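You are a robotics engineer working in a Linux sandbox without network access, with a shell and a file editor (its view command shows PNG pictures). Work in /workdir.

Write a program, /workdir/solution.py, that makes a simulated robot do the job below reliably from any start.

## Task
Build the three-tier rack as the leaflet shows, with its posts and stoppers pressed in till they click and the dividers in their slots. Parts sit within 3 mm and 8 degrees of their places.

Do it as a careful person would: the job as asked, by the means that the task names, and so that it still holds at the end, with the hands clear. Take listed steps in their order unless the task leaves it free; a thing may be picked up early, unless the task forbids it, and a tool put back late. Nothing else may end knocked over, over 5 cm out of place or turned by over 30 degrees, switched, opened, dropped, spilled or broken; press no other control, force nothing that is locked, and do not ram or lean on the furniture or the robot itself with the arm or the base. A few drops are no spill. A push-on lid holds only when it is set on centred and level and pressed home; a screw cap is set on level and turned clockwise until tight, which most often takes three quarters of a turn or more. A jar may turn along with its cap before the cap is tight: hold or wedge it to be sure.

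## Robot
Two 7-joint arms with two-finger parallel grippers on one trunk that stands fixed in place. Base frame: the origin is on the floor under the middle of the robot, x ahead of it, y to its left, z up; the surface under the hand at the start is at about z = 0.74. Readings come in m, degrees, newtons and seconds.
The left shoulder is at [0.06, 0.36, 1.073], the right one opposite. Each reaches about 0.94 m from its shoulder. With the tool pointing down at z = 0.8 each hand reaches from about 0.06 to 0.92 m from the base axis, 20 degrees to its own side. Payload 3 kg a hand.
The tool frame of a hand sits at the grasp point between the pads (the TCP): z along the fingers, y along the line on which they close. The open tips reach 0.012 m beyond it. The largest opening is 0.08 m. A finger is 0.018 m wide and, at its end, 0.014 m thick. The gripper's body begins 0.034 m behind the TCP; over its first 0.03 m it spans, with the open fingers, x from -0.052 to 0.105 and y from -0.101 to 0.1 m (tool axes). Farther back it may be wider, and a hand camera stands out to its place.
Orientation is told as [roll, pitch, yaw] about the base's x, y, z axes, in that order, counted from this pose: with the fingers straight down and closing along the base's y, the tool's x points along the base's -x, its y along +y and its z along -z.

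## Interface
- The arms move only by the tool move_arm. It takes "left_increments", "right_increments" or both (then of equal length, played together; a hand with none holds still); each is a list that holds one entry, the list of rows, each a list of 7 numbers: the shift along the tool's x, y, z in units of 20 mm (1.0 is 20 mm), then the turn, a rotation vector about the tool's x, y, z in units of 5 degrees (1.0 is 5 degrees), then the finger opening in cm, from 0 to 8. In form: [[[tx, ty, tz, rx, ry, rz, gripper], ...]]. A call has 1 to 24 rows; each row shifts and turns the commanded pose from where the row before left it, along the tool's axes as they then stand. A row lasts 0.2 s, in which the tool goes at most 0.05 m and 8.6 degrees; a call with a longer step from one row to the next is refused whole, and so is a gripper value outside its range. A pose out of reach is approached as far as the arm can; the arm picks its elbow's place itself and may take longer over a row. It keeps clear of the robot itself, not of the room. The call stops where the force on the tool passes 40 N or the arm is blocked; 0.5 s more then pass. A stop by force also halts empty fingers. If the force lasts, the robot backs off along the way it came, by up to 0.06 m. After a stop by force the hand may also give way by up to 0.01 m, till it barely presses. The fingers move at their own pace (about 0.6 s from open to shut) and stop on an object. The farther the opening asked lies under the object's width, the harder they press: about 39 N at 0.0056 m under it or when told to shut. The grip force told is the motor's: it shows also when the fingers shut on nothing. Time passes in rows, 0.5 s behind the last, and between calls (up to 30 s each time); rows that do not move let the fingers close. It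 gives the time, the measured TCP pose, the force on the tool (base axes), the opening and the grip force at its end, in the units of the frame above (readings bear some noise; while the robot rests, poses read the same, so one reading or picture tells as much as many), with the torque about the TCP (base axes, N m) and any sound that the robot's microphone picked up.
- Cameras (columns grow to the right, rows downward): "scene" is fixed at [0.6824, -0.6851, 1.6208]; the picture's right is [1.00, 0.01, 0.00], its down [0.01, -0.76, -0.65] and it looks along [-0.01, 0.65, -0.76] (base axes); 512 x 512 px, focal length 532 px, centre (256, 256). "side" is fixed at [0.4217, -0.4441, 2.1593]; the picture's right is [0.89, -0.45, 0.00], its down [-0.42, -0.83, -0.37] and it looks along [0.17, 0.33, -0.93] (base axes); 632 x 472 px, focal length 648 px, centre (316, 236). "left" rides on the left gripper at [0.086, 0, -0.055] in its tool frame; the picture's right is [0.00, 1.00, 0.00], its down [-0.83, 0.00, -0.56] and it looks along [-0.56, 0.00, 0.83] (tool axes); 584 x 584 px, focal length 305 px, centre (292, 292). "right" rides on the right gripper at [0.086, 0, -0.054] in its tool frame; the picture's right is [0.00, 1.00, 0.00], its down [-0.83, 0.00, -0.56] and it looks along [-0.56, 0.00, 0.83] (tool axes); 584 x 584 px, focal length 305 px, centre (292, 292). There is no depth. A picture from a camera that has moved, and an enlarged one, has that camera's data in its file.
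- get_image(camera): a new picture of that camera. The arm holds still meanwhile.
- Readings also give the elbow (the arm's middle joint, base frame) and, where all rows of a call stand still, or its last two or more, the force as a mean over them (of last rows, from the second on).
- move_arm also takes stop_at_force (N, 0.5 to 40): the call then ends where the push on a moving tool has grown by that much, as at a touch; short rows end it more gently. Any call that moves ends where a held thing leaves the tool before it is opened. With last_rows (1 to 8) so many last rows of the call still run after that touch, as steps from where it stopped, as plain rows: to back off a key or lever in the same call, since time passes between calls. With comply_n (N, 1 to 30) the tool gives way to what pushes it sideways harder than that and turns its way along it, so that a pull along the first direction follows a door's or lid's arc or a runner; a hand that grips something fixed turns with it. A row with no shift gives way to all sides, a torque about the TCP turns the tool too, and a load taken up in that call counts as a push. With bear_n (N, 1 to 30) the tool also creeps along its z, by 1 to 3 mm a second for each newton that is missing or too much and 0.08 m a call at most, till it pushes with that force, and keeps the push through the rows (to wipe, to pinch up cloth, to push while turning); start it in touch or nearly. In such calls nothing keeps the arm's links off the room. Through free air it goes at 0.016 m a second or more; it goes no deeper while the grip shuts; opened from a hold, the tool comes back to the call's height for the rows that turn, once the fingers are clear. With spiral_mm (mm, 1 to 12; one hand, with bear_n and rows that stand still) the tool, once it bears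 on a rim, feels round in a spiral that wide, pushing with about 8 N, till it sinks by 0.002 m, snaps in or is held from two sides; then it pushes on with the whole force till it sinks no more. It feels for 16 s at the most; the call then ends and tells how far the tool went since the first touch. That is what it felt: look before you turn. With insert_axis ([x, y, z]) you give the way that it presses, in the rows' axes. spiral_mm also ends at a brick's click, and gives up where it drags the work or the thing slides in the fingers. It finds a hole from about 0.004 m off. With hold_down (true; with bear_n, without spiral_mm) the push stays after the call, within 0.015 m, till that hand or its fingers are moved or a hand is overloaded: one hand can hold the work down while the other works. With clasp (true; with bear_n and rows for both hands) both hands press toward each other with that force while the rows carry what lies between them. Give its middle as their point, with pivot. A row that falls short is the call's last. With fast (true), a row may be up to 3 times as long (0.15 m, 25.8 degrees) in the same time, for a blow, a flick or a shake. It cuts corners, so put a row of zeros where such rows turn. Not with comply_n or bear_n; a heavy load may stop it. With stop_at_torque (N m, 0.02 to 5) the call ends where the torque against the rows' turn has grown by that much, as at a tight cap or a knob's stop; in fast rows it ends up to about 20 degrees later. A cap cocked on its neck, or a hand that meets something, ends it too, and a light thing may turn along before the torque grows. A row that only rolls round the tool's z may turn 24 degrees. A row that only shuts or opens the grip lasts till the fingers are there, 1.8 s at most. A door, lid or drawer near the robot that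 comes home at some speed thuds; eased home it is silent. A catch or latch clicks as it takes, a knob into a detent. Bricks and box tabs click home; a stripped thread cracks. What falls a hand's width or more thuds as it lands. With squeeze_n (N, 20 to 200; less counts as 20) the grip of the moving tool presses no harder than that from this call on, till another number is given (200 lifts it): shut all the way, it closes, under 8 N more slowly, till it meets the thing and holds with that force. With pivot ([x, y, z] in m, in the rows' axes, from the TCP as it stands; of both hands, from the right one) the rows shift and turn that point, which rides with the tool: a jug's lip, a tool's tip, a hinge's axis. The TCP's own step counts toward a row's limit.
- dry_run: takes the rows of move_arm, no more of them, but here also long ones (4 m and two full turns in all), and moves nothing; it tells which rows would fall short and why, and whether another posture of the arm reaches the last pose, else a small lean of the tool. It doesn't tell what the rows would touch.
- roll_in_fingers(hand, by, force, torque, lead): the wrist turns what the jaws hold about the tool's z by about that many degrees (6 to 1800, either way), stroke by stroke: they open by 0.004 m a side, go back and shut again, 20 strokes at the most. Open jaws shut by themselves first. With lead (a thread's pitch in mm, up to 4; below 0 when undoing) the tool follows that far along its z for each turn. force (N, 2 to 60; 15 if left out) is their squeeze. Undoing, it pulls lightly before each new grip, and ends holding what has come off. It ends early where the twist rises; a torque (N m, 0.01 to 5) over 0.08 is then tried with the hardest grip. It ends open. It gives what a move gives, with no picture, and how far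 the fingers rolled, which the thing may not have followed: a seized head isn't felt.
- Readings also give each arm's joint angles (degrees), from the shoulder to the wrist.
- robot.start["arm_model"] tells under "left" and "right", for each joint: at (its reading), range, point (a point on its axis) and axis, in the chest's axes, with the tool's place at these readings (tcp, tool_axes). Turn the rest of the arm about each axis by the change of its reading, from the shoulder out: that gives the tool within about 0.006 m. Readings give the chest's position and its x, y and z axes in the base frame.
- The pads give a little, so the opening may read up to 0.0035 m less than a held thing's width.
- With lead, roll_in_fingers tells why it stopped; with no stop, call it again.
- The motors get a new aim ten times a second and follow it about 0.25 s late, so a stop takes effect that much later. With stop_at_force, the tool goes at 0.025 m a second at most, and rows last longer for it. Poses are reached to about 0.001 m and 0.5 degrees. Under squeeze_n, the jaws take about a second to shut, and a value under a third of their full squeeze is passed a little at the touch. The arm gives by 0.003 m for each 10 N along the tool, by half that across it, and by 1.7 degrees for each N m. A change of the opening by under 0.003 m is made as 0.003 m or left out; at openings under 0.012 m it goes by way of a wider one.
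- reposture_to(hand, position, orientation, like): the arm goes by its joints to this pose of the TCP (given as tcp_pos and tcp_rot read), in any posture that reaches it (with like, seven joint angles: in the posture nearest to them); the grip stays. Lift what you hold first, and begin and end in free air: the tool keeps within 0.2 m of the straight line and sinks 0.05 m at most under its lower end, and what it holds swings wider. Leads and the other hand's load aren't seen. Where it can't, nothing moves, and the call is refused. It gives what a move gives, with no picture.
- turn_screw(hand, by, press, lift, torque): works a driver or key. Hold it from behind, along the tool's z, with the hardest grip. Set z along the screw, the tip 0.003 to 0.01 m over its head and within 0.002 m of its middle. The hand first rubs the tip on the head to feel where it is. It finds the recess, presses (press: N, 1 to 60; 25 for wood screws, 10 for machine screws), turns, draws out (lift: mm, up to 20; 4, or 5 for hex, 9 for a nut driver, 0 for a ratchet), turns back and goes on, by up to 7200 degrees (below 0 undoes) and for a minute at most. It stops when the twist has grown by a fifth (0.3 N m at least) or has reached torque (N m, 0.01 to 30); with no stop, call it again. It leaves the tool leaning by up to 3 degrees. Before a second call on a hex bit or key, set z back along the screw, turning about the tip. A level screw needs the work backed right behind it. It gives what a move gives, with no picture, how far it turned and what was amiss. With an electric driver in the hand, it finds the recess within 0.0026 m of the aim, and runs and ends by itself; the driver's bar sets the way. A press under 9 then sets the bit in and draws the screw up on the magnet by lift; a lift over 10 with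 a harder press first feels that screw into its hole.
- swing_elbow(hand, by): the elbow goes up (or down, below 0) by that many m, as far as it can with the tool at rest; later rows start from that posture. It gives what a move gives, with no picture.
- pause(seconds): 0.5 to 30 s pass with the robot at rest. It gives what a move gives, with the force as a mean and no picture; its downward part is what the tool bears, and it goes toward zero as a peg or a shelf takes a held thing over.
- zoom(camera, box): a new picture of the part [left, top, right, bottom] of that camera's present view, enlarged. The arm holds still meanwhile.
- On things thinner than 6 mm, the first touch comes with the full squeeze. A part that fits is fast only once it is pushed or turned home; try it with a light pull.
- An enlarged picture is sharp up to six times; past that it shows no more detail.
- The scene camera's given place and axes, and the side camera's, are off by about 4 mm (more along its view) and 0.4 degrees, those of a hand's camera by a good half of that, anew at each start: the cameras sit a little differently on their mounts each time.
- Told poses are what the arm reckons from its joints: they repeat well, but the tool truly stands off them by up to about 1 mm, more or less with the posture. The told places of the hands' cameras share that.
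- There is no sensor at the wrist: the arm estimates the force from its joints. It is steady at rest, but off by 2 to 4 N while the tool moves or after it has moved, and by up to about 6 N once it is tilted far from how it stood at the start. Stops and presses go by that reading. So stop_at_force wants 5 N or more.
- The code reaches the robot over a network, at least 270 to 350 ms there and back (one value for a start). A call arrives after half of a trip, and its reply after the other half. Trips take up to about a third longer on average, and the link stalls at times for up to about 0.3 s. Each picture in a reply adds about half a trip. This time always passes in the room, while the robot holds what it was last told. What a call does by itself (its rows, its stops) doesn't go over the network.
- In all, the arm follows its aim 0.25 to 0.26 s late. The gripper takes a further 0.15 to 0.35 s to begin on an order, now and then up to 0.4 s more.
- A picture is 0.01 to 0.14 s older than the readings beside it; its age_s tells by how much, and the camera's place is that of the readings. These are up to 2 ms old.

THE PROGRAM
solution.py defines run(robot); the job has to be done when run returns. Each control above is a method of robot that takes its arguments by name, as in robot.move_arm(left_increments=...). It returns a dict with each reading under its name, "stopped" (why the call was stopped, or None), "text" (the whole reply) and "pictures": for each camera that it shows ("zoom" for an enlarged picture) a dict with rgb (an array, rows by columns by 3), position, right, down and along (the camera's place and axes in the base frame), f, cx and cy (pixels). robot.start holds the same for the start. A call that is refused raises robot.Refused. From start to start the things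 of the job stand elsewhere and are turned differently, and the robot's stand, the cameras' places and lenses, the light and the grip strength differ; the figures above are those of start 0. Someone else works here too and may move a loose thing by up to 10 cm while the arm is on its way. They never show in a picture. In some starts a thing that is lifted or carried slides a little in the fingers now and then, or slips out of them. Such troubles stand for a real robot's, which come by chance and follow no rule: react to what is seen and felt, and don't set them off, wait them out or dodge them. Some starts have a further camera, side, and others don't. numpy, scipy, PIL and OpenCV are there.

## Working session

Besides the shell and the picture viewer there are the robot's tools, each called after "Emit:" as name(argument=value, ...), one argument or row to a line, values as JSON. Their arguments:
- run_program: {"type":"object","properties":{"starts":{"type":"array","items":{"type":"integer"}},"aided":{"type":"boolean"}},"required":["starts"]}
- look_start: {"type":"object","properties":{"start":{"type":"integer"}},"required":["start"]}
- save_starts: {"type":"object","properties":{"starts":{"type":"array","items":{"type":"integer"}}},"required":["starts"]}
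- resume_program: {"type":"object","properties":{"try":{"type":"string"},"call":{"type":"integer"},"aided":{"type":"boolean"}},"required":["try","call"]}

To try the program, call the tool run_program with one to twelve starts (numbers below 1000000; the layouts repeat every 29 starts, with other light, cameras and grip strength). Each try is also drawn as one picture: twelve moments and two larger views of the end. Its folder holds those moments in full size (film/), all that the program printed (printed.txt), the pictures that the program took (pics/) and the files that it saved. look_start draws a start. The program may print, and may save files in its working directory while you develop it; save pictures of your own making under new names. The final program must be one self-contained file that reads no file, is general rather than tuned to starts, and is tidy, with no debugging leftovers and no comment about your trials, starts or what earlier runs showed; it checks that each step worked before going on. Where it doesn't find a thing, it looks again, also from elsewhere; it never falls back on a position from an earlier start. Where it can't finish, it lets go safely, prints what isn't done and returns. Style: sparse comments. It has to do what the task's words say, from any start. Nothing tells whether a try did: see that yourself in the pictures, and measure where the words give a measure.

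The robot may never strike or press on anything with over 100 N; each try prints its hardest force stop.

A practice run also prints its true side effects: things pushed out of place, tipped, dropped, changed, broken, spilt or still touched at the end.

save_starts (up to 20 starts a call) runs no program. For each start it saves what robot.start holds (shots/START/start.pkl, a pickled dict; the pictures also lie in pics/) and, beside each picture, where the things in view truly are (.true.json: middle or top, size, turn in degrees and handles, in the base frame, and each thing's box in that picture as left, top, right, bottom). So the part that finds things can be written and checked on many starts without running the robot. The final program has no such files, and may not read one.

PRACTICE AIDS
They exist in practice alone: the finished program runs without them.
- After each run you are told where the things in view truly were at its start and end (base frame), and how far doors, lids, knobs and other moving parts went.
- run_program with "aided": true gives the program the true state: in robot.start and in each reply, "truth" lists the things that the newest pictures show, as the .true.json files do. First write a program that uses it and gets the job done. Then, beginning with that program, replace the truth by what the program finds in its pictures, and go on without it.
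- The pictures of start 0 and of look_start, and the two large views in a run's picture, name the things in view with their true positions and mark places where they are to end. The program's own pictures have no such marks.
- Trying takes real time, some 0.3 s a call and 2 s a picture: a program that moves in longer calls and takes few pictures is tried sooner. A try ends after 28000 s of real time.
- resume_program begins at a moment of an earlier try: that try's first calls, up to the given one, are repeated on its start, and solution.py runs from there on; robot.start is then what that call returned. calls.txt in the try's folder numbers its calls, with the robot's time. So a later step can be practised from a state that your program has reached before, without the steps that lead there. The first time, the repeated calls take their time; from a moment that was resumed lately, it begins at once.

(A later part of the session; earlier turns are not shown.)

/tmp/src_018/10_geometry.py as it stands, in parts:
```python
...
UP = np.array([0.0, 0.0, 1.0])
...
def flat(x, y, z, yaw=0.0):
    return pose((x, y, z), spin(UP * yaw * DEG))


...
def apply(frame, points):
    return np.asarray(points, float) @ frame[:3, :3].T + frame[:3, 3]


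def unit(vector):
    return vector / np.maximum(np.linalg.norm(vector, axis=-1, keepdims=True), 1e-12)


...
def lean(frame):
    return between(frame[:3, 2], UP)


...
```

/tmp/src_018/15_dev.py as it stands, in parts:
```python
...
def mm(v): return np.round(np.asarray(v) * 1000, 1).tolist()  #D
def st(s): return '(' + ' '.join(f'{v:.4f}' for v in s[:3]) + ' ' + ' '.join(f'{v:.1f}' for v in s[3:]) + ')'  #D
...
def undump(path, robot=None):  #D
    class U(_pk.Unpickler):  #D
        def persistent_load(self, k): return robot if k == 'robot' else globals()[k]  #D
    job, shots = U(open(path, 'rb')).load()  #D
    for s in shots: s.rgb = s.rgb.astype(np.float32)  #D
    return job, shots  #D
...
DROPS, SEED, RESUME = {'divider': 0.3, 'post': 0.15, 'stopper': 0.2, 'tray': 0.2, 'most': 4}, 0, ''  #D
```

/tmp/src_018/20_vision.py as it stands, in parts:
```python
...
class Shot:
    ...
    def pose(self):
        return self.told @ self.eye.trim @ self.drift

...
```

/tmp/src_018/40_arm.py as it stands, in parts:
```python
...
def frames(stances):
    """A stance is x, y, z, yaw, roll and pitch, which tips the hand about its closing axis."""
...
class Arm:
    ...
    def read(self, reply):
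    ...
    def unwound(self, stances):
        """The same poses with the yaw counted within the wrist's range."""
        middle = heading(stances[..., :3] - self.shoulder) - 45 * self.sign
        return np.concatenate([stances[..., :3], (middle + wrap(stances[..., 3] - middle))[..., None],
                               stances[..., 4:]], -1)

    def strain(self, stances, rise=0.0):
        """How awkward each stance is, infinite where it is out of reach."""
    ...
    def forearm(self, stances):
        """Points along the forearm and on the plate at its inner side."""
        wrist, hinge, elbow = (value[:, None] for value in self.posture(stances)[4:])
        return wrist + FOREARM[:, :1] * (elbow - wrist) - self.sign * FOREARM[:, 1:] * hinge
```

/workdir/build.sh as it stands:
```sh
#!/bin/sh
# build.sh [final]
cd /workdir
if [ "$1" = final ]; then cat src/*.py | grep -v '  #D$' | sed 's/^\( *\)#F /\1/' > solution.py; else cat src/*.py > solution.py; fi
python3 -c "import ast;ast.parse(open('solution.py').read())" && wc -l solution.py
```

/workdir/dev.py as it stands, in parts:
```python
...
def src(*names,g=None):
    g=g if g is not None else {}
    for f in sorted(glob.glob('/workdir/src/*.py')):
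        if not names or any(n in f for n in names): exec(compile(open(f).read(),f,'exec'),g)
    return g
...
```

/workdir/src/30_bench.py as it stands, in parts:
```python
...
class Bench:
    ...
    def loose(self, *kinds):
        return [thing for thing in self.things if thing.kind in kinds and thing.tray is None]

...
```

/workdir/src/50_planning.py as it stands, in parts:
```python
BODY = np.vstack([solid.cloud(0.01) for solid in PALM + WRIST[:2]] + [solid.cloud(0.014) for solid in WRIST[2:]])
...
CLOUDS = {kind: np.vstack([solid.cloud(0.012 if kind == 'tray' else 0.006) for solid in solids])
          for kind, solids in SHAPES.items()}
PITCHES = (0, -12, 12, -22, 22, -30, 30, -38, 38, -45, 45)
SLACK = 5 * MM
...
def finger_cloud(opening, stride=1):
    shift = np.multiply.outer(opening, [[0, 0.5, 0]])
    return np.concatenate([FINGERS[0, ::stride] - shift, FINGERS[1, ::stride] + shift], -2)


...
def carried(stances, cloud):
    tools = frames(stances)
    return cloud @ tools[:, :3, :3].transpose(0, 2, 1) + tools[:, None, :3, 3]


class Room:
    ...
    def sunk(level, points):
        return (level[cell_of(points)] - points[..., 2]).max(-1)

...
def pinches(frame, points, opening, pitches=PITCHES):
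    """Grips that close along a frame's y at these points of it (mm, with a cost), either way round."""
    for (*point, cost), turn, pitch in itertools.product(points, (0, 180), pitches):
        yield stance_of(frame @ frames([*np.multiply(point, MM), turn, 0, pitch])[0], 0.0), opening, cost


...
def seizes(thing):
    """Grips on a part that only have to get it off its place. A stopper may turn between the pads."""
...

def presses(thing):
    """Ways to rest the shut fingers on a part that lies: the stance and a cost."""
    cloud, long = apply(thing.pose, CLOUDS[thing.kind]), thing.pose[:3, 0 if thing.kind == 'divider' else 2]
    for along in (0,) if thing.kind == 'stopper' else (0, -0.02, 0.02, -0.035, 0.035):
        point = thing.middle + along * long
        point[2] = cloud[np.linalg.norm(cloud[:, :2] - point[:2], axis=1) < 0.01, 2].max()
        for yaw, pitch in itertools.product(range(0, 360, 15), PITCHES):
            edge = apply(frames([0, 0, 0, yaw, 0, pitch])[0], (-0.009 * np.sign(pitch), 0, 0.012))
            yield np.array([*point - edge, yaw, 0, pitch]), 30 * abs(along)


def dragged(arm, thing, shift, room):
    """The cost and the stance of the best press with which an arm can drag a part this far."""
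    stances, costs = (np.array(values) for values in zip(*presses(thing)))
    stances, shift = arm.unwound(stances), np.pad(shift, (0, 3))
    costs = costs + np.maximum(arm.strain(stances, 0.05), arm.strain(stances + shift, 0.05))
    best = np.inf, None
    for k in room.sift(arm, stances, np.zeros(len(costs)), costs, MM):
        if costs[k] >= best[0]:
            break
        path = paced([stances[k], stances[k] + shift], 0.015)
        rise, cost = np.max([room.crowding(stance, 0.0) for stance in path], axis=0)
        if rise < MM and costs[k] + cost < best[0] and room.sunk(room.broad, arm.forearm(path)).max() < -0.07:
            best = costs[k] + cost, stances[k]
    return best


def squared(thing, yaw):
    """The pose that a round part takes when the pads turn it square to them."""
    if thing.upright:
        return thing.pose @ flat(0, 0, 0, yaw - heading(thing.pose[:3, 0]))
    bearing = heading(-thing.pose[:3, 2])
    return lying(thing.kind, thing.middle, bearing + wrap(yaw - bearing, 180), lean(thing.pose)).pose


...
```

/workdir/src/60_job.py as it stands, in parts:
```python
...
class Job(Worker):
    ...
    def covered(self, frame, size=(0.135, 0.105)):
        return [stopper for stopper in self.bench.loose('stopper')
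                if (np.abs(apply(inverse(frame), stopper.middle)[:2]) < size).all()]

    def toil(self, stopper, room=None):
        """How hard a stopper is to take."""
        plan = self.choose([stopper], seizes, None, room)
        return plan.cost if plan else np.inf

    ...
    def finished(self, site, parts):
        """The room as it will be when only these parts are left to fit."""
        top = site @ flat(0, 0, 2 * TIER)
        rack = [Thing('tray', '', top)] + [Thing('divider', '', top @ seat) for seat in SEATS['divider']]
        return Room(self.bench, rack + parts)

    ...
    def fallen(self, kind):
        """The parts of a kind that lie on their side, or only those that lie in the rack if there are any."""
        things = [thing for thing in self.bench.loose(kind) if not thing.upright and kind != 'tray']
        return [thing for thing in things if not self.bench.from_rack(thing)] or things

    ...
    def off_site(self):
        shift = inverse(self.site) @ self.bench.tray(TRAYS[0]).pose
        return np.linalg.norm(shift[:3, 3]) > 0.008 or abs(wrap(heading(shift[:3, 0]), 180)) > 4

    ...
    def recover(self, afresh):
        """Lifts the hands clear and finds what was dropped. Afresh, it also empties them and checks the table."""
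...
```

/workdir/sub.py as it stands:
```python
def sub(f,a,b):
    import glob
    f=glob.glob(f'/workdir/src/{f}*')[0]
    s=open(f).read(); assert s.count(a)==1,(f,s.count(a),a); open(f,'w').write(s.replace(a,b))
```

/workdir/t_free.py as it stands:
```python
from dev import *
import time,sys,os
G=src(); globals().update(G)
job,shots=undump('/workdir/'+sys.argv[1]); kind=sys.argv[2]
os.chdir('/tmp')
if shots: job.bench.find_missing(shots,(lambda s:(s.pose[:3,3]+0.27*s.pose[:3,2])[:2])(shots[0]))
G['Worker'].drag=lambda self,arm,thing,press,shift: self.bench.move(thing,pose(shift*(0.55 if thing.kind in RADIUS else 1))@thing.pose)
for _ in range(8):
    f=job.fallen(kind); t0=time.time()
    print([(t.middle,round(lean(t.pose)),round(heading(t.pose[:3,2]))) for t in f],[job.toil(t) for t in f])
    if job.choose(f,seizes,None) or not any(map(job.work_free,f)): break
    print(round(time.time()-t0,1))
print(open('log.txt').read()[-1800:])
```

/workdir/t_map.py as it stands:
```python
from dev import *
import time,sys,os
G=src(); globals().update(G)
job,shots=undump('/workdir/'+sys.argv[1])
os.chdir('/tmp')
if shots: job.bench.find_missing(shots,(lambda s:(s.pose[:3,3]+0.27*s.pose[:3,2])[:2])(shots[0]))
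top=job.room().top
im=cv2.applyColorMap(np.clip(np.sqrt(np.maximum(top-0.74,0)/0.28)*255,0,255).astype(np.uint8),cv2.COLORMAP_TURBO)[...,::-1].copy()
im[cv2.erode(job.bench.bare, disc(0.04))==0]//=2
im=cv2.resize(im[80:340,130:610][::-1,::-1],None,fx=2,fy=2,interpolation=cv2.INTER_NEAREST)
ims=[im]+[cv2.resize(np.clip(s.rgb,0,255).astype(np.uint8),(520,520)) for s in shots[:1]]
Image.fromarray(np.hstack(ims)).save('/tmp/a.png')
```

```bash
cd /workdir && sed -i 's/^os.chdir(.\/tmp.)/os.chdir("\/tmp"); open("log.txt","w")/' t_free.py && grep -v '^      t' runs/018_start95/log.txt | grep -v picture | cut -c1-170 | tail -32
```

```text
STEP stopper teal [0.7738 0.0649 0.9849]
work free white stopper 105 [(-4.4, [-75.0, 129.9]), (-4.2, [-77.8, 77.8]), (-3.8, [38.8, -144.9]), (-3.5, [-0.0, -150.0]), (-3.3, [75.0, -129.9]), (-2.5, [-110.0, 0.0]),
work free white stopper 105 [(-4.4, [-75.0, 129.9]), (-4.2, [-77.8, 77.8]), (-3.8, [38.8, -144.9]), (-3.5, [-0.0, -150.0]), (-3.3, [75.0, -129.9]), (-2.5, [-110.0, 0.0]),
work free white stopper 105 [(-4.4, [-75.0, 129.9]), (-4.2, [-77.8, 77.8]), (-3.8, [38.8, -144.9]), (-3.5, [-0.0, -150.0]), (-3.3, [75.0, -129.9]), (-2.5, [-110.0, 0.0]),
TROUBLE no stopper can be brought to its place 
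STEP stopper teal [0.7738 0.0649 0.9849]
work free white stopper 105 [(-4.4, [-75.0, 129.9]), (-4.2, [-77.8, 77.8]), (-3.8, [38.8, -144.9]), (-3.5, [-0.0, -150.0]), (-3.3, [75.0, -129.9]), (-2.5, [-110.0, 0.0]),
work free white stopper 105 [(-4.4, [-75.0, 129.9]), (-4.2, [-77.8, 77.8]), (-3.8, [38.8, -144.9]), (-3.5, [-0.0, -150.0]), (-3.3, [75.0, -129.9]), (-2.5, [-110.0, 0.0]),
work free white stopper 105 [(-4.4, [-75.0, 129.9]), (-4.2, [-77.8, 77.8]), (-3.8, [38.8, -144.9]), (-3.5, [-0.0, -150.0]), (-3.3, [75.0, -129.9]), (-2.5, [-110.0, 0.0]),
TROUBLE no stopper can be brought to its place 
STEP stopper teal [0.7738 0.0649 0.9849]
work free white stopper 105 [(-4.4, [-75.0, 129.9]), (-4.2, [-77.8, 77.8]), (-3.8, [38.8, -144.9]), (-3.5, [-0.0, -150.0]), (-3.3, [75.0, -129.9]), (-2.5, [-110.0, 0.0]),
work free white stopper 105 [(-4.4, [-75.0, 129.9]), (-4.2, [-77.8, 77.8]), (-3.8, [38.8, -144.9]), (-3.5, [-0.0, -150.0]), (-3.3, [75.0, -129.9]), (-2.5, [-110.0, 0.0]),
work free white stopper 105 [(-4.4, [-75.0, 129.9]), (-4.2, [-77.8, 77.8]), (-3.8, [38.8, -144.9]), (-3.5, [-0.0, -150.0]), (-3.3, [75.0, -129.9]), (-2.5, [-110.0, 0.0]),
TROUBLE no stopper can be brought to its place 
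   confirm lavender tray 0.85 moved [-0.0, 0.1, 0.4] lean 0 turn 0.0
STEP stopper teal [0.7738 0.0649 0.9854]
work free white stopper 105 [(-4.4, [-75.0, 129.9]), (-4.2, [-77.8, 77.8]), (-3.8, [38.8, -144.9]), (-3.5, [-0.0, -150.0]), (-3.3, [75.0, -129.9]), (-2.5, [-110.0, 0.0]),
work free white stopper 105 [(-4.4, [-75.0, 129.9]), (-4.2, [-77.8, 77.8]), (-3.8, [38.8, -144.9]), (-3.5, [-0.0, -150.0]), (-3.3, [75.0, -129.9]), (-2.5, [-110.0, 0.0]),
work free white stopper 105 [(-4.4, [-75.0, 129.9]), (-4.2, [-77.8, 77.8]), (-3.8, [38.8, -144.9]), (-3.5, [-0.0, -150.0]), (-3.3, [75.0, -129.9]), (-2.5, [-110.0, 0.0]),
TROUBLE no stopper can be brought to its place 
STEP stopper teal [0.7738 0.0649 0.9854]
work free white stopper 105 [(-4.4, [-75.0, 129.9]), (-4.2, [-77.8, 77.8]), (-3.8, [38.8, -144.9]), (-3.5, [-0.0, -150.0]), (-3.3, [75.0, -129.9]), (-2.5, [-110.0, 0.0]),
work free white stopper 105 [(-4.4, [-75.0, 129.9]), (-4.2, [-77.8, 77.8]), (-3.8, [38.8, -144.9]), (-3.5, [-0.0, -150.0]), (-3.3, [75.0, -129.9]), (-2.5, [-110.0, 0.0]),
work free white stopper 105 [(-4.4, [-75.0, 129.9]), (-4.2, [-77.8, 77.8]), (-3.8, [38.8, -144.9]), (-3.5, [-0.0, -150.0]), (-3.3, [75.0, -129.9]), (-2.5, [-110.0, 0.0]),
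TROUBLE no stopper can be brought to its place 
STEP stopper teal [0.7738 0.0649 0.9854]
work free white stopper 105 [(-4.4, [-75.0, 129.9]), (-4.2, [-77.8, 77.8]), (-3.8, [38.8, -144.9]), (-3.5, [-0.0, -150.0]), (-3.3, [75.0, -129.9]), (-2.5, [-110.0, 0.0]),
work free white stopper 105 [(-4.4, [-75.0, 129.9]), (-4.2, [-77.8, 77.8]), (-3.8, [38.8, -144.9]), (-3.5, [-0.0, -150.0]), (-3.3, [75.0, -129.9]), (-2.5, [-110.0, 0.0]),
work free white stopper 105 [(-4.4, [-75.0, 129.9]), (-4.2, [-77.8, 77.8]), (-3.8, [38.8, -144.9]), (-3.5, [-0.0, -150.0]), (-3.3, [75.0, -129.9]), (-2.5, [-110.0, 0.0]),
TROUBLE no stopper can be brought to its place 
GIVEUP no stopper can be brought to its place
```

```bash
cd /workdir && python3 - <<'E'
from sub import sub
sub('60', '''        for stopper in stoppers:
            later = self.toil(stopper, self.finished(self.site, stoppers))
            needed = (np.isinf(later) or self.off_site() and stopper in self.covered(self.site)
''', '''        boxed = [part for part in self.fallen('divider') + self.fallen('post') if np.isinf(self.toil(part))]
        for stopper in stoppers:
            later = self.toil(stopper, self.finished(self.site, stoppers))
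            needed = (np.isinf(later) or self.off_site() and stopper in self.covered(self.site)
                      or any(np.linalg.norm(part.middle - stopper.middle) < 0.1 for part in boxed)
''')
E
python3 t_free.py runs/018_start95/trouble1478.pkl stopper | cut -c1-250; python3 t_map.py runs/018_start95/trouble1478.pkl
```

```text
[(array([ 0.6617, -0.0505,  0.9739]), 89, -163)] [inf]
work free white stopper 31 [(1.9, [-5.0, 8.7]), (2.5, [43.5, 11.6]), (2.7, [45.0, 0.0]), (2.8, [39.0, 22.5]), (2.9, [29.0, 7.8]), (3.0, [26.0, 15.0]), (3.1, [30.0, 0.0]), (3.3, [31.8, 31.8])]
```

```bash
cd /workdir && python3 - <<'E'
from sub import sub
s=open('src/50_planning.py').read()
a=s.index('def presses('); b=s.index('def squared(')
s=s[:a]+'''def presses(thing):
    """Ways to rest the shut fingers on a part that lies: the stances and their costs."""
    cloud, long = apply(thing.pose, CLOUDS[thing.kind]), thing.pose[:3, 0 if thing.kind == 'divider' else 2]
    turns = np.array([(0, 0, 0, yaw, 0, pitch) for yaw in range(0, 360, 15) for pitch in PITCHES], float)
    edges = np.column_stack([-0.009 * np.sign(turns[:, 5]), np.tile((0, 0.012), (len(turns), 1))])
    turns[:, :3] = -(frames(turns)[:, :3, :3] @ edges[..., None])[..., 0]
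    stances, costs = [], []
    alongs = (0, -0.006, 0.006) if thing.kind == 'stopper' else (0, -0.02, 0.02, -0.035, 0.035)
    for along, aside in itertools.product(alongs, (0, -0.004, 0.004)):
        point = thing.middle + along * long + aside * unit(np.cross(UP, long))
        point[2] = cloud[np.linalg.norm(cloud[:, :2] - point[:2], axis=1) < 0.01, 2].max()
        stances.append(turns + np.pad(point, (0, 3)))
        costs.append(np.full(len(turns), 30 * abs(along) + 200 * abs(aside)))
    return np.vstack(stances), np.concatenate(costs)


def dragged(arm, thing, shift, room):
    """The cost and the stance of the best press with which an arm can drag a part this far."""
    stances, costs = presses(thing)
'''+s[s.index("    stances, shift = arm.unwound(stances), np.pad(shift"):]
open('src/50_planning.py','w').write(s)
E
python3 t_free.py runs/018_start95/trouble1478.pkl stopper | cut -c1-250
```

```text
[(array([ 0.6617, -0.0505,  0.9739]), 89, -163)] [inf]
2.4
[(array([ 0.6856, -0.0441,  0.9739]), 89, -163)] [np.float64(6.794554717204898)]
work free white stopper 31 [(1.9, [-5.0, 8.7]), (2.5, [43.5, 11.6]), (2.7, [45.0, 0.0]), (2.8, [39.0, 22.5]), (2.9, [29.0, 7.8]), (3.0, [26.0, 15.0]), (3.1, [30.0, 0.0]), (3.3, [31.8, 31.8])]
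   drag right (0.6706 -0.0433 0.9985 60.0 0.0 -12.0) [43.5, 11.6, 0.0]
```

View /tmp/a.png

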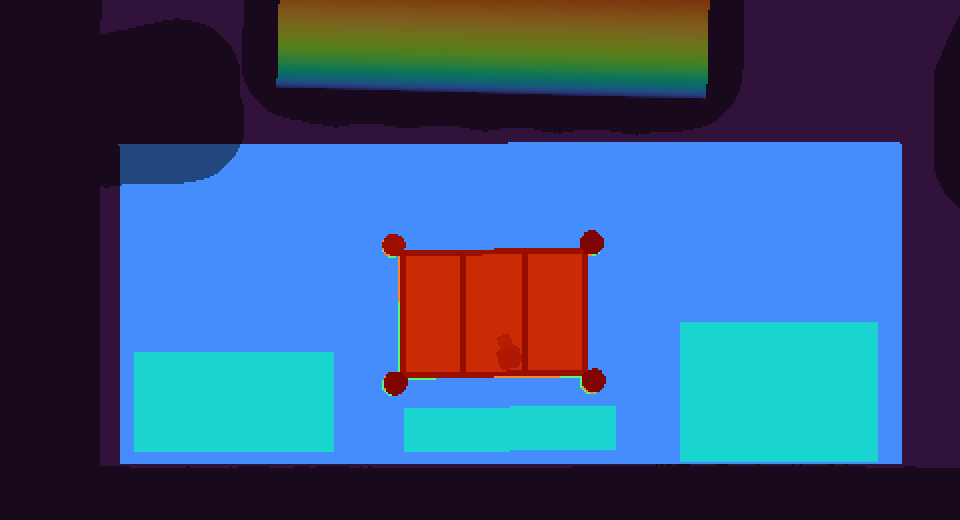

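```bash
cd /workdir && python3 - <<'E'
from sub import sub
sub('15', '''    path = min(_glob.glob(RESUME + '/job*.pkl'), key=lambda p: abs(int(p[-8:-4]) - robot.start['t']))  #D
''', '''    path = min(_glob.glob(RESUME + '/job*.pkl') + _glob.glob(RESUME + '/trouble*.pkl'), key=lambda p: abs(int(p[-8:-4]) - robot.start['t']))  #D
''')
sub('15', '''    for arm in job.arms: arm.read(robot.start)  #D
''', '''    for arm in job.arms: arm.read(robot.start)  #D
    if 'trouble' in path: job.recover(False)  #D
''')
sub('15', "{'divider': 0.3, 'post': 0.15, 'stopper': 0.2, 'tray': 0.2, 'most': 4}, 0, ''", "{}, 0, '/workdir/runs/018_start9[568]'")
E
./build.sh; ls runs/018_start9[568]/trouble* | tr '\n' ' '; for p in "95 14[01]" "98 47[01]" "96 1[0-9][0-9]"; do set -- $p; echo == $1; grep -E " $2[0-9]?\.[0-9]" runs/018_start$1/calls.txt | head -8 | cut -c1-120; done; head -3 runs/018_start96/calls.txt
```

```text
2235 solution.py
runs/018_start95/trouble0364.pkl runs/018_start95/trouble0450.pkl runs/018_start95/trouble0508.pkl runs/018_start95/trouble0606.pkl runs/018_start95/trouble0694.pkl runs/018_start95/trouble1397.pkl runs/018_start95/trouble1413.pkl runs/018_start95/trouble1478.pkl runs/018_start95/trouble1539.pkl runs/018_start96/trouble0081.pkl runs/018_start96/trouble0150.pkl runs/018_start96/trouble0252.pkl runs/018_start96/trouble0420.pkl runs/018_start98/trouble0130.pkl runs/018_start98/trouble0471.pkl runs/018_start98/trouble0757.pkl runs/018_start98/trouble0884.pkl runs/018_start98/trouble1181.pkl runs/018_start98/trouble1313.pkl runs/018_start98/trouble1445.pkl runs/018_start98/trouble1727.pkl runs/018_start98/trouble1852.pkl runs/018_start98/trouble1977.pkl == 95
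634 1403.1 s move_arm
635 1403.5 s get_image
636 1408.1 s move_arm
637 1408.5 s get_image
638 1413.1 s move_arm
639 1413.5 s get_image
== 98
203 470.8 s move_arm
== 96
42 103.1 s move_arm
43 103.4 s get_image
44 133.2 s move_arm
45 135.2 s move_arm
46 136.7 s reposture_to
47 137.0 s get_image
48 138.7 s move_arm
49 139.9 s move_arm
1 2.0 s move_arm
2 2.3 s get_image
3 4.0 s move_arm
```

```bash
cd /workdir && grep -E " (8[01]|7[0-9])\.[0-9]" runs/018_start96/calls.txt; grep -B3 -A1 -m1 TROUBLE runs/018_start96/log.txt | cut -c1-200
```

```text
28 70.3 s move_arm
29 71.5 s move_arm
30 73.7 s move_arm
31 75.1 s move_arm
32 76.8 s move_arm
33 80.8 s move_arm
   aim (0.7770 0.0032 0.7849 -86.0 0.1 -22.0) 1.0
SPOIL yellow divider
      t81 l (0.6842 -0.1112 0.8530 -31.6 0.1 -9.0) err [-51.2, -62.6, 3.5] [29.8, 0.1, 0.3] F [0.3, 1.5, 1.5] w 0.0 q [28, 54, 13, 72, -15, 47, 13]   
TROUBLE the yellow divider slipped out 
      t82 l (0.6842 -0.1111 0.8530 -31.6 0.1 -9.0) err [0.0, 0.1, 0.0] [0.0, 0.0, 0.0] F [0.2, 1.4, 1.6] w 0.02 q [28, 54, 13, 72, -15, 47, 13]   
```

Emit:
resume_program(
  try="018_start98",
  call=203,
)

```text
start 98: the program ran to its end; ended at 595 s after 43 calls; force stops 1, the hardest at 40 N; side effects: none; picture: runs/019_start98/film.png
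truly, at the start (base frame, m): lavender rack tray middle [0.783, -0.067, 0.769], turned -91.0 degrees; pink rack tray middle [0.813, 0.199, 0.769], turned 90.0 degrees; teal rack tray middle [0.822, -0.333, 0.769], turned -91.0 degrees; yellow divider middle [0.661, -0.254, 0.769], turned -91.0 degrees; yellow divider middle [0.66, -0.306, 0.769], turned -91.0 degrees; yellow divider middle [0.658, -0.358, 0.769], turned -91.0 degrees; yellow divider middle [0.657, -0.41, 0.769], turned -91.0 degrees; white rack post middle [0.636, 0.291, 0.796], turned 179.0 degrees; white rack post middle [0.635, 0.239, 0.796], turned 179.0 degrees; white rack post middle [0.634, 0.187, 0.796], turned 179.0 degrees; white rack post middle [0.633, 0.135, 0.796], turned 179.0 degrees; white rack post middle [0.691, 0.29, 0.796], turned 179.0 degrees; white rack post middle [0.69, 0.238, 0.796], turned 179.0 degrees; white rack post middle [0.689, 0.186, 0.796], turned 179.0 degrees; white rack post middle [0.688, 0.134, 0.796], turned 179.0 degrees; white corner stopper middle [0.675, 0.069, 0.76], turned -178.0 degrees
truly, at the end (base frame, m): lavender rack tray middle [0.784, -0.067, 0.769], turned -91.0 degrees; pink rack tray middle [0.789, 0.071, 0.833], turned 88.0 degrees; teal rack tray middle [0.822, -0.333, 0.769], turned -91.0 degrees; yellow divider middle [0.783, -0.098, 0.773], turned -91.0 degrees; yellow divider middle [0.784, -0.036, 0.773], turned 89.0 degrees; yellow divider middle [0.658, -0.358, 0.769], turned -91.0 degrees; yellow divider middle [0.657, -0.41, 0.769], turned -91.0 degrees; white rack post middle [0.717, 0.033, 0.821], turned 178.0 degrees; white rack post middle [0.635, 0.239, 0.796], turned 179.0 degrees; white rack post middle [0.634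, 0.187, 0.796], turned 179.0 degrees; white rack post middle [0.85, -0.167, 0.821], turned 180.0 degrees; white rack post middle [0.855, 0.031, 0.821], turned -91.0 degrees; white rack post middle [0.69, 0.238, 0.796], turned 179.0 degrees; white rack post middle [0.689, 0.186, 0.796], turned 179.0 degrees; white rack post middle [0.712, -0.164, 0.821], turned 176.0 degrees; white corner stopper middle [0.675, 0.065, 0.76], turned -88.0 degrees
Trying again, as no tray can be brought to its place.
Trying again, as no tray can be brought to its place.
Trying again, as no tray can be brought to its place.
Trying again, as no tray can be brought to its place.
Trying again, as no tray can be brought to its place.
Trying again, as no tray can be brought to its place.
Trying again, as no tray can be brought to its place.
Trying again, as no tray can be brought to its place.
Trying again, as no tray can be brought to its place.
The rack is not finished, as no tray can be brought to its place. Still missing: a tray on the lavender tray, a post on the pink tray, a tray on the pink tray, a divider on the teal tray, a stopper on the teal tray.
```

```bash
cd /workdir && grep -v '^      t' runs/019_start98/log.txt | cut -c1-170 | head -12; cat > t_why.py <<'E'
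from dev import *
import time,sys,os
G=src(); globals().update(G)
job,shots=undump('/workdir/'+sys.argv[1]); kind=sys.argv[2]
os.chdir("/tmp"); open("log.txt","w")
room=job.room()
for g in job.bench.loose(kind):
  if len(sys.argv)>3 and g.colour!=sys.argv[3]: continue
  print(g,g.middle,lean(g.pose),g.pose[2,:3])
  for arm in job.arms:
    P,O,C=(np.array(v) for v in zip(*seizes(g))); P=arm.unwound(P); S=arm.strain(P,0.05)
    ok=np.isfinite(S)
    T=room.sunk(room.firm,carried(P,finger_cloud(O,1))); B=room.sunk(room.snug,carried(P,BODY)); fa=room.sunk(room.broad,arm.forearm(P))<-0.07
    print(arm.side,len(P),ok.sum(),(ok&(T<SLACK)).sum(),(ok&(B<SLACK)).sum(),(ok&fa).sum())
    for k in np.argsort(np.maximum(T,B)+(~ok))[:6]: print('   ',st(P[k]),round(S[k],1),mm([T[k],B[k]]),fa[k])
E
python3 t_why.py $(ls runs/019_start98/trouble* | head -1) tray pink
```

```text
resumed /workdir/runs/018_start98/trouble0471.pkl 470.8
search [ 0.79   -0.0099] {'tray': 1, 'post': 0, 'divider': 0, 'stopper': 0}
   confirm white stopper 0.86 moved [0.1, -4.2, 0.4] lean 89 turn -0.5
   stray tray 48154 [0.7981 0.0771 0.8132] [192.0, 300.0, 164.0] 0.95 [0.7891 0.0705 0.8334] lean 38
   picture v001_search
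   found pink tray [0.7891 0.0705 0.8334] lean 38
STEP tray lavender [ 0.7834 -0.0664  0.8542]
TROUBLE no tray can be brought to its place 
STEP tray lavender [ 0.7834 -0.0664  0.8542]
TROUBLE no tray can be brought to its place 
STEP tray lavender [ 0.7834 -0.0664  0.8542]
TROUBLE no tray can be brought to its place 
pink tray [0.7891 0.0705 0.8334] 38.402923204319194 [-0.2286 -0.5776  0.7837]
left 88 36 0 16 36
    (0.7860 0.1615 0.8203 -181.8 13.2 -1.6) 0.6 [28.1, -0.9] True
    (0.7860 0.1615 0.8203 -1.8 -13.2 1.6) 0.2 [28.1, 11.4] True
    (0.7805 -0.0165 0.8622 -1.8 -13.2 -24.4) 0.3 [31.4, -19.5] True
    (0.7805 -0.0165 0.8622 -181.8 13.2 24.4) 0.6 [31.4, -19.5] True
    (0.7860 0.1615 0.8203 -1.8 -13.2 -24.4) 1.0 [31.8, 17.9] True
    (0.7860 0.1615 0.8203 -181.8 13.2 24.4) 1.5 [31.8, -19.6] True
right 88 27 0 13 24
    (0.7805 -0.0165 0.8622 -1.8 -13.2 -36.4) 0.5 [29.8, -23.5] True
    (0.7805 -0.0165 0.8622 178.2 13.2 36.4) 0.5 [29.8, -23.5] True
    (0.7335 0.0657 0.8057 97.8 -35.3 16.3) 0.1 [30.3, -6.0] True
    (0.7805 -0.0165 0.8622 -1.8 -13.2 -24.4) 0.4 [31.4, -19.5] True
    (0.7805 -0.0165 0.8622 178.2 13.2 24.4) 0.5 [31.4, -19.5] True
    (0.7805 -0.0165 0.8622 178.2 13.2 48.4) 0.8 [31.8, -9.7] True
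```

```bash
cd /workdir && python3 - <<'E'
from sub import sub
sub('50', '''            yield from pinches(thing.pose @ flat(0, 0, 0, turn), [(0, wall, 30, cost)], 0.022)
''', '''            for opening in (0.022,) if lean(thing.pose) < 5 else (0.03, 0.04, 0.05):
                yield from pinches(thing.pose @ flat(0, 0, 0, turn), [(0, wall, 30, cost + 20 * opening - 0.44)], opening)
''')
E
python3 t_why.py $(ls runs/019_start98/trouble* | head -1) tray pink; ./build.sh
```

```text
pink tray [0.7891 0.0705 0.8334] 38.402923204319194 [-0.2286 -0.5776  0.7837]
left 264 108 72 48 108
    (0.7860 0.1615 0.8203 -181.8 13.2 24.4) 1.5 [-14.2, -19.6] True
    (0.7805 -0.0165 0.8622 -181.8 13.2 24.4) 0.6 [-14.2, -19.5] True
    (0.7805 -0.0165 0.8622 -1.8 -13.2 -24.4) 0.3 [-14.2, -19.5] True
    (0.7860 0.1615 0.8203 -181.8 13.2 24.4) 1.5 [-13.6, -19.6] True
    (0.7805 -0.0165 0.8622 -181.8 13.2 24.4) 0.6 [-13.4, -19.5] True
    (0.7805 -0.0165 0.8622 -1.8 -13.2 -24.4) 0.3 [-13.4, -19.5] True
right 264 81 57 39 72
    (0.7805 -0.0165 0.8622 -1.8 -13.2 -36.4) 0.5 [-14.9, -23.5] True
    (0.7805 -0.0165 0.8622 178.2 13.2 36.4) 0.5 [-14.9, -23.5] True
    (0.7805 -0.0165 0.8622 178.2 13.2 36.4) 0.5 [-14.8, -23.5] True
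    (0.7805 -0.0165 0.8622 -1.8 -13.2 -36.4) 0.5 [-14.8, -23.5] True
    (0.7805 -0.0165 0.8622 178.2 13.2 36.4) 0.5 [-14.7, -23.5] True
    (0.7805 -0.0165 0.8622 -1.8 -13.2 -36.4) 0.5 [-14.7, -23.5] True
2236 solution.py
```

Emit:
resume_program(
  try="018_start98",
  call=203,
)

```text
start 98: the program ran to its end; ended at 1226 s after 339 calls; force stops 0; side effects: none; picture: runs/020_start98/film.png
truly, at the start (base frame, m): lavender rack tray middle [0.783, -0.067, 0.769], turned -91.0 degrees; pink rack tray middle [0.813, 0.199, 0.769], turned 90.0 degrees; teal rack tray middle [0.822, -0.333, 0.769], turned -91.0 degrees; yellow divider middle [0.661, -0.254, 0.769], turned -91.0 degrees; yellow divider middle [0.66, -0.306, 0.769], turned -91.0 degrees; yellow divider middle [0.658, -0.358, 0.769], turned -91.0 degrees; yellow divider middle [0.657, -0.41, 0.769], turned -91.0 degrees; white rack post middle [0.636, 0.291, 0.796], turned 179.0 degrees; white rack post middle [0.635, 0.239, 0.796], turned 179.0 degrees; white rack post middle [0.634, 0.187, 0.796], turned 179.0 degrees; white rack post middle [0.633, 0.135, 0.796], turned 179.0 degrees; white rack post middle [0.691, 0.29, 0.796], turned 179.0 degrees; white rack post middle [0.69, 0.238, 0.796], turned 179.0 degrees; white rack post middle [0.689, 0.186, 0.796], turned 179.0 degrees; white rack post middle [0.688, 0.134, 0.796], turned 179.0 degrees; white corner stopper middle [0.675, 0.069, 0.76], turned -178.0 degrees
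truly, at the end (base frame, m): lavender rack tray middle [0.784, -0.067, 0.769], turned -91.0 degrees; pink rack tray middle [0.784, -0.067, 0.874], turned 89.0 degrees; teal rack tray middle [0.783, -0.067, 0.979], turned -92.0 degrees; yellow divider middle [0.783, -0.098, 0.773], turned -91.0 degrees; yellow divider middle [0.784, -0.036, 0.773], turned 89.0 degrees; yellow divider middle [0.782, -0.099, 0.983], turned 88.0 degrees; yellow divider middle [0.784, -0.037, 0.983], turned 88.0 degrees; white rack post middle [0.717, 0.033, 0.821], turned 178.0 degrees; white rack post middle [0.855, 0.03, 0.926], turned 133.0 degrees; white rack post middle [0.85, -0.168, 0.926], turned 176.0 degrees; white rack post middle [0.851, -0.167, 0.821], turned 180.0 degrees; white rack post middle [0.855, 0.031, 0.821], turned -91.0 degrees; white rack post middle [0.712, -0.165, 0.926], turned -93.0 degrees; white rack post middle [0.717, 0.033, 0.926], turned 176.0 degrees; white rack post middle [0.713, -0.165, 0.821], turned 176.0 degrees; white corner stopper middle [0.85, -0.168, 1.002], turned -73.0 degrees
The rack is built.
```

Emit:
resume_program(
  try="018_start95",
  call=638,
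)

```text
start 95: the program ran to its end; ended at 2069 s after 228 calls; force stops 0; side effects: none; picture: runs/021_start95/film.png
truly, at the start (base frame, m): lavender rack tray middle [0.785, -0.053, 0.769], turned -111.0 degrees; pink rack tray middle [0.834, 0.299, 0.769], turned 12.0 degrees; teal rack tray middle [0.79, -0.315, 0.769], turned -90.0 degrees; yellow divider middle [0.627, -0.24, 0.769], turned -90.0 degrees; yellow divider middle [0.627, -0.292, 0.769], turned -90.0 degrees; yellow divider middle [0.627, -0.344, 0.769], turned -90.0 degrees; yellow divider middle [0.627, -0.396, 0.769], turned -90.0 degrees; white rack post middle [0.59, 0.305, 0.796], turned 180.0 degrees; white rack post middle [0.59, 0.253, 0.796], turned 180.0 degrees; white rack post middle [0.59, 0.201, 0.796], turned 180.0 degrees; white rack post middle [0.59, 0.149, 0.796], turned 180.0 degrees; white rack post middle [0.645, 0.305, 0.796], turned 180.0 degrees; white rack post middle [0.645, 0.253, 0.796], turned 180.0 degrees; white rack post middle [0.645, 0.201, 0.796], turned 180.0 degrees; white rack post middle [0.645, 0.149, 0.796], turned 180.0 degrees; white corner stopper middle [0.583, -0.194, 0.76], turned 86.0 degrees
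truly, at the end (base frame, m): lavender rack tray middle [0.787, -0.076, 0.769], turned -101.0 degrees; pink rack tray middle [0.788, -0.076, 0.874], turned -101.0 degrees; teal rack tray middle [0.604, -0.01, 0.785], turned -60.0 degrees; yellow divider middle [0.781, -0.106, 0.773], turned -101.0 degrees; yellow divider middle [0.792, -0.045, 0.773], turned -100.0 degrees; yellow divider middle [0.62, -0.037, 0.789], turned -60.0 degrees; yellow divider middle [0.588, 0.017, 0.789], turned -60.0 degrees; white rack post middle [0.701, -0.161, 0.821], turned 167.0 degrees; white rack post middle [0.737, 0.034, 0.821], turned 170.0 degrees; white rack post middle [0.702, -0.161, 0.926], turned 170.0 degrees; white rack post middle [0.837, -0.186, 0.821], turned 68.0 degrees; white rack post middle [0.873, 0.009, 0.821], turned 168.0 degrees; white rack post middle [0.837, -0.186, 0.926], turned -102.0 degrees; white rack post middle [0.874, 0.009, 0.926], turned 167.0 degrees; white rack post middle [0.738, 0.034, 0.926], turned 169.0 degrees; white corner stopper middle [0.494, 0.04, 0.808], turned -174.0 degrees
Trying again, as the white stopper is not where it was.
Trying again, as the white stopper is not where it was.
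Trying again, as the white stopper is not where it was.
Trying again, as the teal tray is not where it was.
Trying again, as the teal tray is not where it was.
Trying again, as the teal tray is not where it was.
Trying again, as the left arm falls short.
Trying again, as the teal tray is not where it was.
Trying again, as the teal tray is not where it was.
The rack is not finished, as the teal tray is not where it was. Still missing: a stopper on the teal tray.
While clearing up, the left arm falls short.
While clearing up, the left arm falls short.
```

Emit:
resume_program(
  try="018_start96",
  call=33,
)

```text
start 96: the program ran to its end; ended at 1572 s after 703 calls; force stops 0; side effects: none; picture: runs/022_start96/film.png
truly, at the start (base frame, m): lavender rack tray middle [0.745, 0.001, 0.769], turned -176.0 degrees; pink rack tray middle [0.782, 0.277, 0.769], turned -89.0 degrees; teal rack tray middle [0.795, -0.253, 0.769], turned -89.0 degrees; yellow divider middle [0.631, -0.18, 0.769], turned -89.0 degrees; yellow divider middle [0.632, -0.232, 0.769], turned -89.0 degrees; yellow divider middle [0.632, -0.284, 0.769], turned -89.0 degrees; yellow divider middle [0.633, -0.336, 0.769], turned -89.0 degrees; white rack post middle [0.588, 0.365, 0.796], turned -179.0 degrees; white rack post middle [0.589, 0.313, 0.796], turned -179.0 degrees; white rack post middle [0.589, 0.261, 0.796], turned -179.0 degrees; white rack post middle [0.59, 0.209, 0.796], turned -179.0 degrees; white rack post middle [0.643, 0.366, 0.796], turned -179.0 degrees; white rack post middle [0.644, 0.314, 0.796], turned -179.0 degrees; white rack post middle [0.644, 0.262, 0.796], turned -179.0 degrees; white rack post middle [0.645, 0.21,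 0.796], turned -179.0 degrees; white corner stopper middle [0.628, 0.147, 0.76], turned -151.0 degrees
truly, at the end (base frame, m): lavender rack tray middle [0.744, 0.002, 0.769], turned -176.0 degrees; pink rack tray middle [0.744, 0.002, 0.874], turned 4.0 degrees; teal rack tray middle [0.744, 0.002, 0.979], turned 4.0 degrees; yellow divider middle [0.775, 0.003, 0.773], turned -176.0 degrees; yellow divider middle [0.713, -0.001, 0.773], turned 4.0 degrees; yellow divider middle [0.775, 0.005, 0.983], turned -176.0 degrees; yellow divider middle [0.714, 0.001, 0.983], turned 4.0 degrees; white rack post middle [0.651, -0.075, 0.821], turned -176.0 degrees; white rack post middle [0.837, 0.079, 0.926], turned -69.0 degrees; white rack post middle [0.651, -0.074, 0.926], turned -172.0 degrees; white rack post middle [0.848, -0.06, 0.821], turned 125.0 degrees; white rack post middle [0.837, 0.078, 0.821], turned 107.0 degrees; white rack post middle [0.64, 0.063, 0.821], turned -176.0 degrees; white rack post middle [0.64, 0.063, 0.926], turned -176.0 degrees; white rack post middle [0.848, -0.059, 0.926], turned 156.0 degrees; white corner stopper middle [0.848, -0.059, 1.002], turned -70.0 degrees
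Trying again, as the white stopper is not where it was.
Trying again, as the white stopper does not lie in the fingers as expected.
Trying again, as the white stopper does not go into its place.
The rack is built.
```

```bash
cd /workdir && grep -v picture runs/021_start95/log.txt | grep -v ' stray ' | cut -c1-200 | sed -n '1,/TROUBLE/p' | grep -v 'w 0.08' | tail -60
```

```text
resumed /workdir/runs/018_start95/trouble1413.pkl 1413.1
STEP stopper teal [0.7731 0.0656 0.9853]
work free white stopper 32 [(2.2, [9.7, -2.6]), (2.5, [43.5, 11.6]), (2.7, [31.8, 31.8]), (2.8, [39.0, 22.5]), (2.9, [29.0, 7.8]), (3.0, [26.0, 15.0]), (3.0, [30.0, 0.0]), (3.6, [45.0, 0.0])]
   drag right (0.6674 -0.0425 0.9985 90.0 0.0 -12.0) [9.7, -2.6, 0.0]
      t1423 l (0.6016 0.5009 1.1151 -20.2 0.0 1.4) err [-1.5, 0.5, 0.9] [0.3, 0.0, -0.2] F [-1.8, -1.6, 0.8] w 0.0796 q [-2, 1, -12, 110, -1, 70, -34]   
      t1425 l (0.5980 0.5704 1.1106 -0.0 -0.1 -0.2) err [-2.0, 0.4, 0.6] [-0.0, -0.1, -0.2] F [-1.0, -1.7, -0.6] w 0.0796 q [-6, 4, -16, 108, 1, 68, -22]   
      t1427 l (0.5995 0.5699 1.1104 -0.1 0.0 -0.2) err [0.2, -0.2, 0.2] [-0.1, 0.0, -0.1] F [-0.1, -2.3, 1.1] w 0.0796 q [-19, 4, -3, 108, 0, 68, -22] elbow  
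      t1431 r (0.6672 -0.0420 1.0280 90.0 0.0 -11.8) err [-0.2, 0.5, -0.5] [0.0, 0.0, 0.2] F [0.7, 1.5, 4.5] w 0.0 q [3, 26, 26, 95, 0, 57, -63]   
      t1432 r (0.6670 -0.0420 1.0285 90.0 0.0 -12.0) err [-0.3, 0.3, 0.2] [-0.0, 0.0, -0.1] F [0.1, -0.5, 4.1] w 0.0 q [25, 23, 0, 94, 13, 58, -71] elbow  
      t1434 r (0.6674 -0.0423 1.0109 89.9 0.0 -12.0) err [0.0, 0.2, 0.4] [-0.1, 0.0, 0.0] F [-0.1, 0.3, 4.1] w 0.0 q [25, 24, 1, 96, 13, 56, -72]   
      t1437 r (0.6679 -0.0425 0.9997 90.0 -0.2 -12.0) err [0.5, -0.0, 13.2] [-0.0, -0.2, -0.0] F [0.4, 1.0, 3.6] w 0.0 q [25, 25, 1, 96, 13, 54, -72] {'stop_at_force': 7} stopped in row 10 (right hand
      t1438 r (0.6775 -0.0444 1.0017 90.0 0.0 -11.9) err [-0.1, 0.7, 4.5] [0.0, 0.2, 0.1] F [-2.4, 1.2, 9.4] w 0.0 q [24, 26, 1, 94, 13, 56, -72] {'stop_at_force': 20}  
      t1440 r (0.6770 -0.0449 1.0367 89.9 0.0 -11.9) err [-0.5, -0.5, -5.0] [-0.1, 0.0, -0.0] F [1.4, -0.1, 2.7] w 0.0 q [24, 24, 1, 92, 12, 60, -71]   
   confirm white stopper 0.70 moved [-4.3, 1.6, 1.0] lean 79 turn 0.8
work free white stopper 39 [(1.8, [9.7, -2.6]), (1.8, [-9.7, -2.6]), (2.0, [26.0, 15.0]), (2.1, [29.0, 7.8]), (2.4, [30.0, 0.0]), (2.5, [31.8, 31.8]), (2.7, [21.2, 21.2]), (2.7, [43.5, 11.6])]
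   drag right (0.6726 -0.0427 1.0004 90.0 0.0 -12.0) [9.7, -2.6, 0.0]
      t1466 r (0.6732 -0.0434 1.0303 90.0 0.0 -12.0) err [0.6, -0.7, -0.1] [-0.0, 0.0, 0.0] F [0.1, 2.0, 1.9] w 0.0 q [24, 24, 1, 93, 12, 58, -71]   
      t1467 r (0.6729 -0.0421 1.0127 90.1 0.0 -12.1) err [0.3, 0.6, 0.3] [0.1, 0.0, -0.1] F [-0.1, 0.2, 3.5] w 0.0 q [26, 25, -2, 94, 14, 56, -72]   
      t1470 r (0.6734 -0.0426 1.0016 90.0 0.0 -12.0) err [0.8, 0.1, 13.2] [-0.0, 0.0, 0.0] F [-0.6, 1.3, 3.3] w 0.0 q [26, 26, -1, 95, 14, 55, -72] {'stop_at_force': 7} stopped in row 10 (right hand):
      t1472 r (0.6819 -0.0449 1.0018 90.1 0.0 -12.0) err [-1.2, 0.3, 2.7] [0.1, 0.0, -0.0] F [-2.6, 2.2, 7.7] w 0.0 q [26, 27, -1, 92, 14, 56, -73] {'stop_at_force': 20}  
      t1474 r (0.6825 -0.0452 1.0387 90.0 -0.1 -12.0) err [0.6, -0.3, -3.1] [-0.1, -0.1, -0.0] F [1.5, 0.7, 1.1] w 0.0 q [25, 25, -1, 90, 13, 60, -72]   
   confirm white stopper 0.75 moved [-3.9, 8.2, 1.2] lean 73 turn -8.0
work free white stopper 49 [(0.5, [-2.6, -9.7]), (0.6, [2.6, -9.7]), (1.1, [29.0, 7.8]), (1.1, [26.0, 15.0]), (1.1, [5.0, -8.7]), (1.2, [20.0, 0.0]), (1.3, [30.0, 0.0]), (1.3, [29.0, -7.8])]
   drag right (0.6715 -0.0386 1.0019 90.0 0.0 -12.0) [-2.6, -9.7, 0.0]
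      t1499 r (0.6722 -0.0389 1.0327 90.1 -0.1 -11.9) err [0.7, -0.3, 0.8] [0.1, -0.1, 0.1] F [2.4, -0.7, 2.6] w 0.0 q [26, 24, -1, 92, 13, 59, -71]   
      t1501 r (0.6717 -0.0380 1.0131 90.2 -0.1 -11.9) err [0.2, 0.6, -0.8] [0.2, -0.1, 0.1] F [-1.1, -0.1, 5.2] w 0.0 q [28, 25, -4, 94, 15, 57, -72]   
      t1504 r (0.6719 -0.0382 0.9984 90.2 -0.1 -11.9) err [0.4, 0.4, 8.5] [0.2, -0.1, 0.1] F [1.0, -0.8, 5.1] w 0.0 q [28, 26, -3, 95, 15, 55, -73] {'stop_at_force': 7} stopped in row 12 (right hand):
      t1506 r (0.6693 -0.0465 0.9985 90.1 -0.3 -12.1) err [-0.0, 1.4, 2.6] [-0.0, -0.2, -0.2] F [2.2, 5.3, 8.5] w 0.0 q [28, 25, -3, 96, 15, 54, -74] {'stop_at_force': 20}  
      t1507 r (0.6692 -0.0477 1.0359 90.2 -0.1 -11.9) err [-0.1, -1.2, -2.6] [0.0, 0.2, 0.2] F [1.8, -0.2, 1.1] w 0.0 q [28, 23, -3, 94, 14, 59, -72]   
   confirm white stopper 0.78 moved [-3.7, -3.5, -0.9] lean 88 turn -0.1
relay stopper 336 [1.5, 1.5, 1.5, 1.7, 2.0, 2.0, 2.0, 2.1] 2.7
pick white stopper at [ 0.6653 -0.0567  0.9752] left cost 2.72 (0.6702 -0.0559 0.9829 9.5 0.0 -12.0)
      t1549 l (0.6695 -0.0562 1.0281 9.4 0.0 -12.3) err [-0.7, -0.3, 0.2] [-0.1, 0.0, -0.3] F [-1.4, -1.5, 0.5] w 0.0796 q [23, 33, 17, 82, -21, 59, 56]   
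      t1551 l (0.6698 -0.0562 1.0280 9.3 -0.2 -12.2) err [-0.2, -0.2, 0.0] [-0.2, -0.2, -0.1] F [-1.6, -3.4, 0.3] w 0.0796 q [36, 32, 0, 82, -10, 58, 50] elbow  
   confirm white stopper 0.00 moved [0.0, 0.0, 0.0] lean 88 turn 0.0
search [ 0.6653 -0.0567] {'tray': 0, 'post': 0, 'divider': 0, 'stopper': 1}
      t1556 l (0.5997 0.5700 1.1096 -0.1 -0.1 0.1) err [-0.3, 0.0, -0.4] [-0.1, -0.1, 0.1] F [0.0, -2.0, 0.8] w 0.0796 q [-1, 4, -21, 108, 2, 68, -23]   
      t1558 l (0.5997 0.5702 1.1096 -0.1 0.0 0.1) err [-0.2, 0.2, -0.3] [-0.1, 0.0, 0.1] F [-2.2, -1.9, -1.3] w 0.0796 q [-15, 4, -6, 108, 0, 68, -22] elbow  
   found white stopper [ 0.6653 -0.0565  0.9745] lean 89
TROUBLE the white stopper is not where it was 
```

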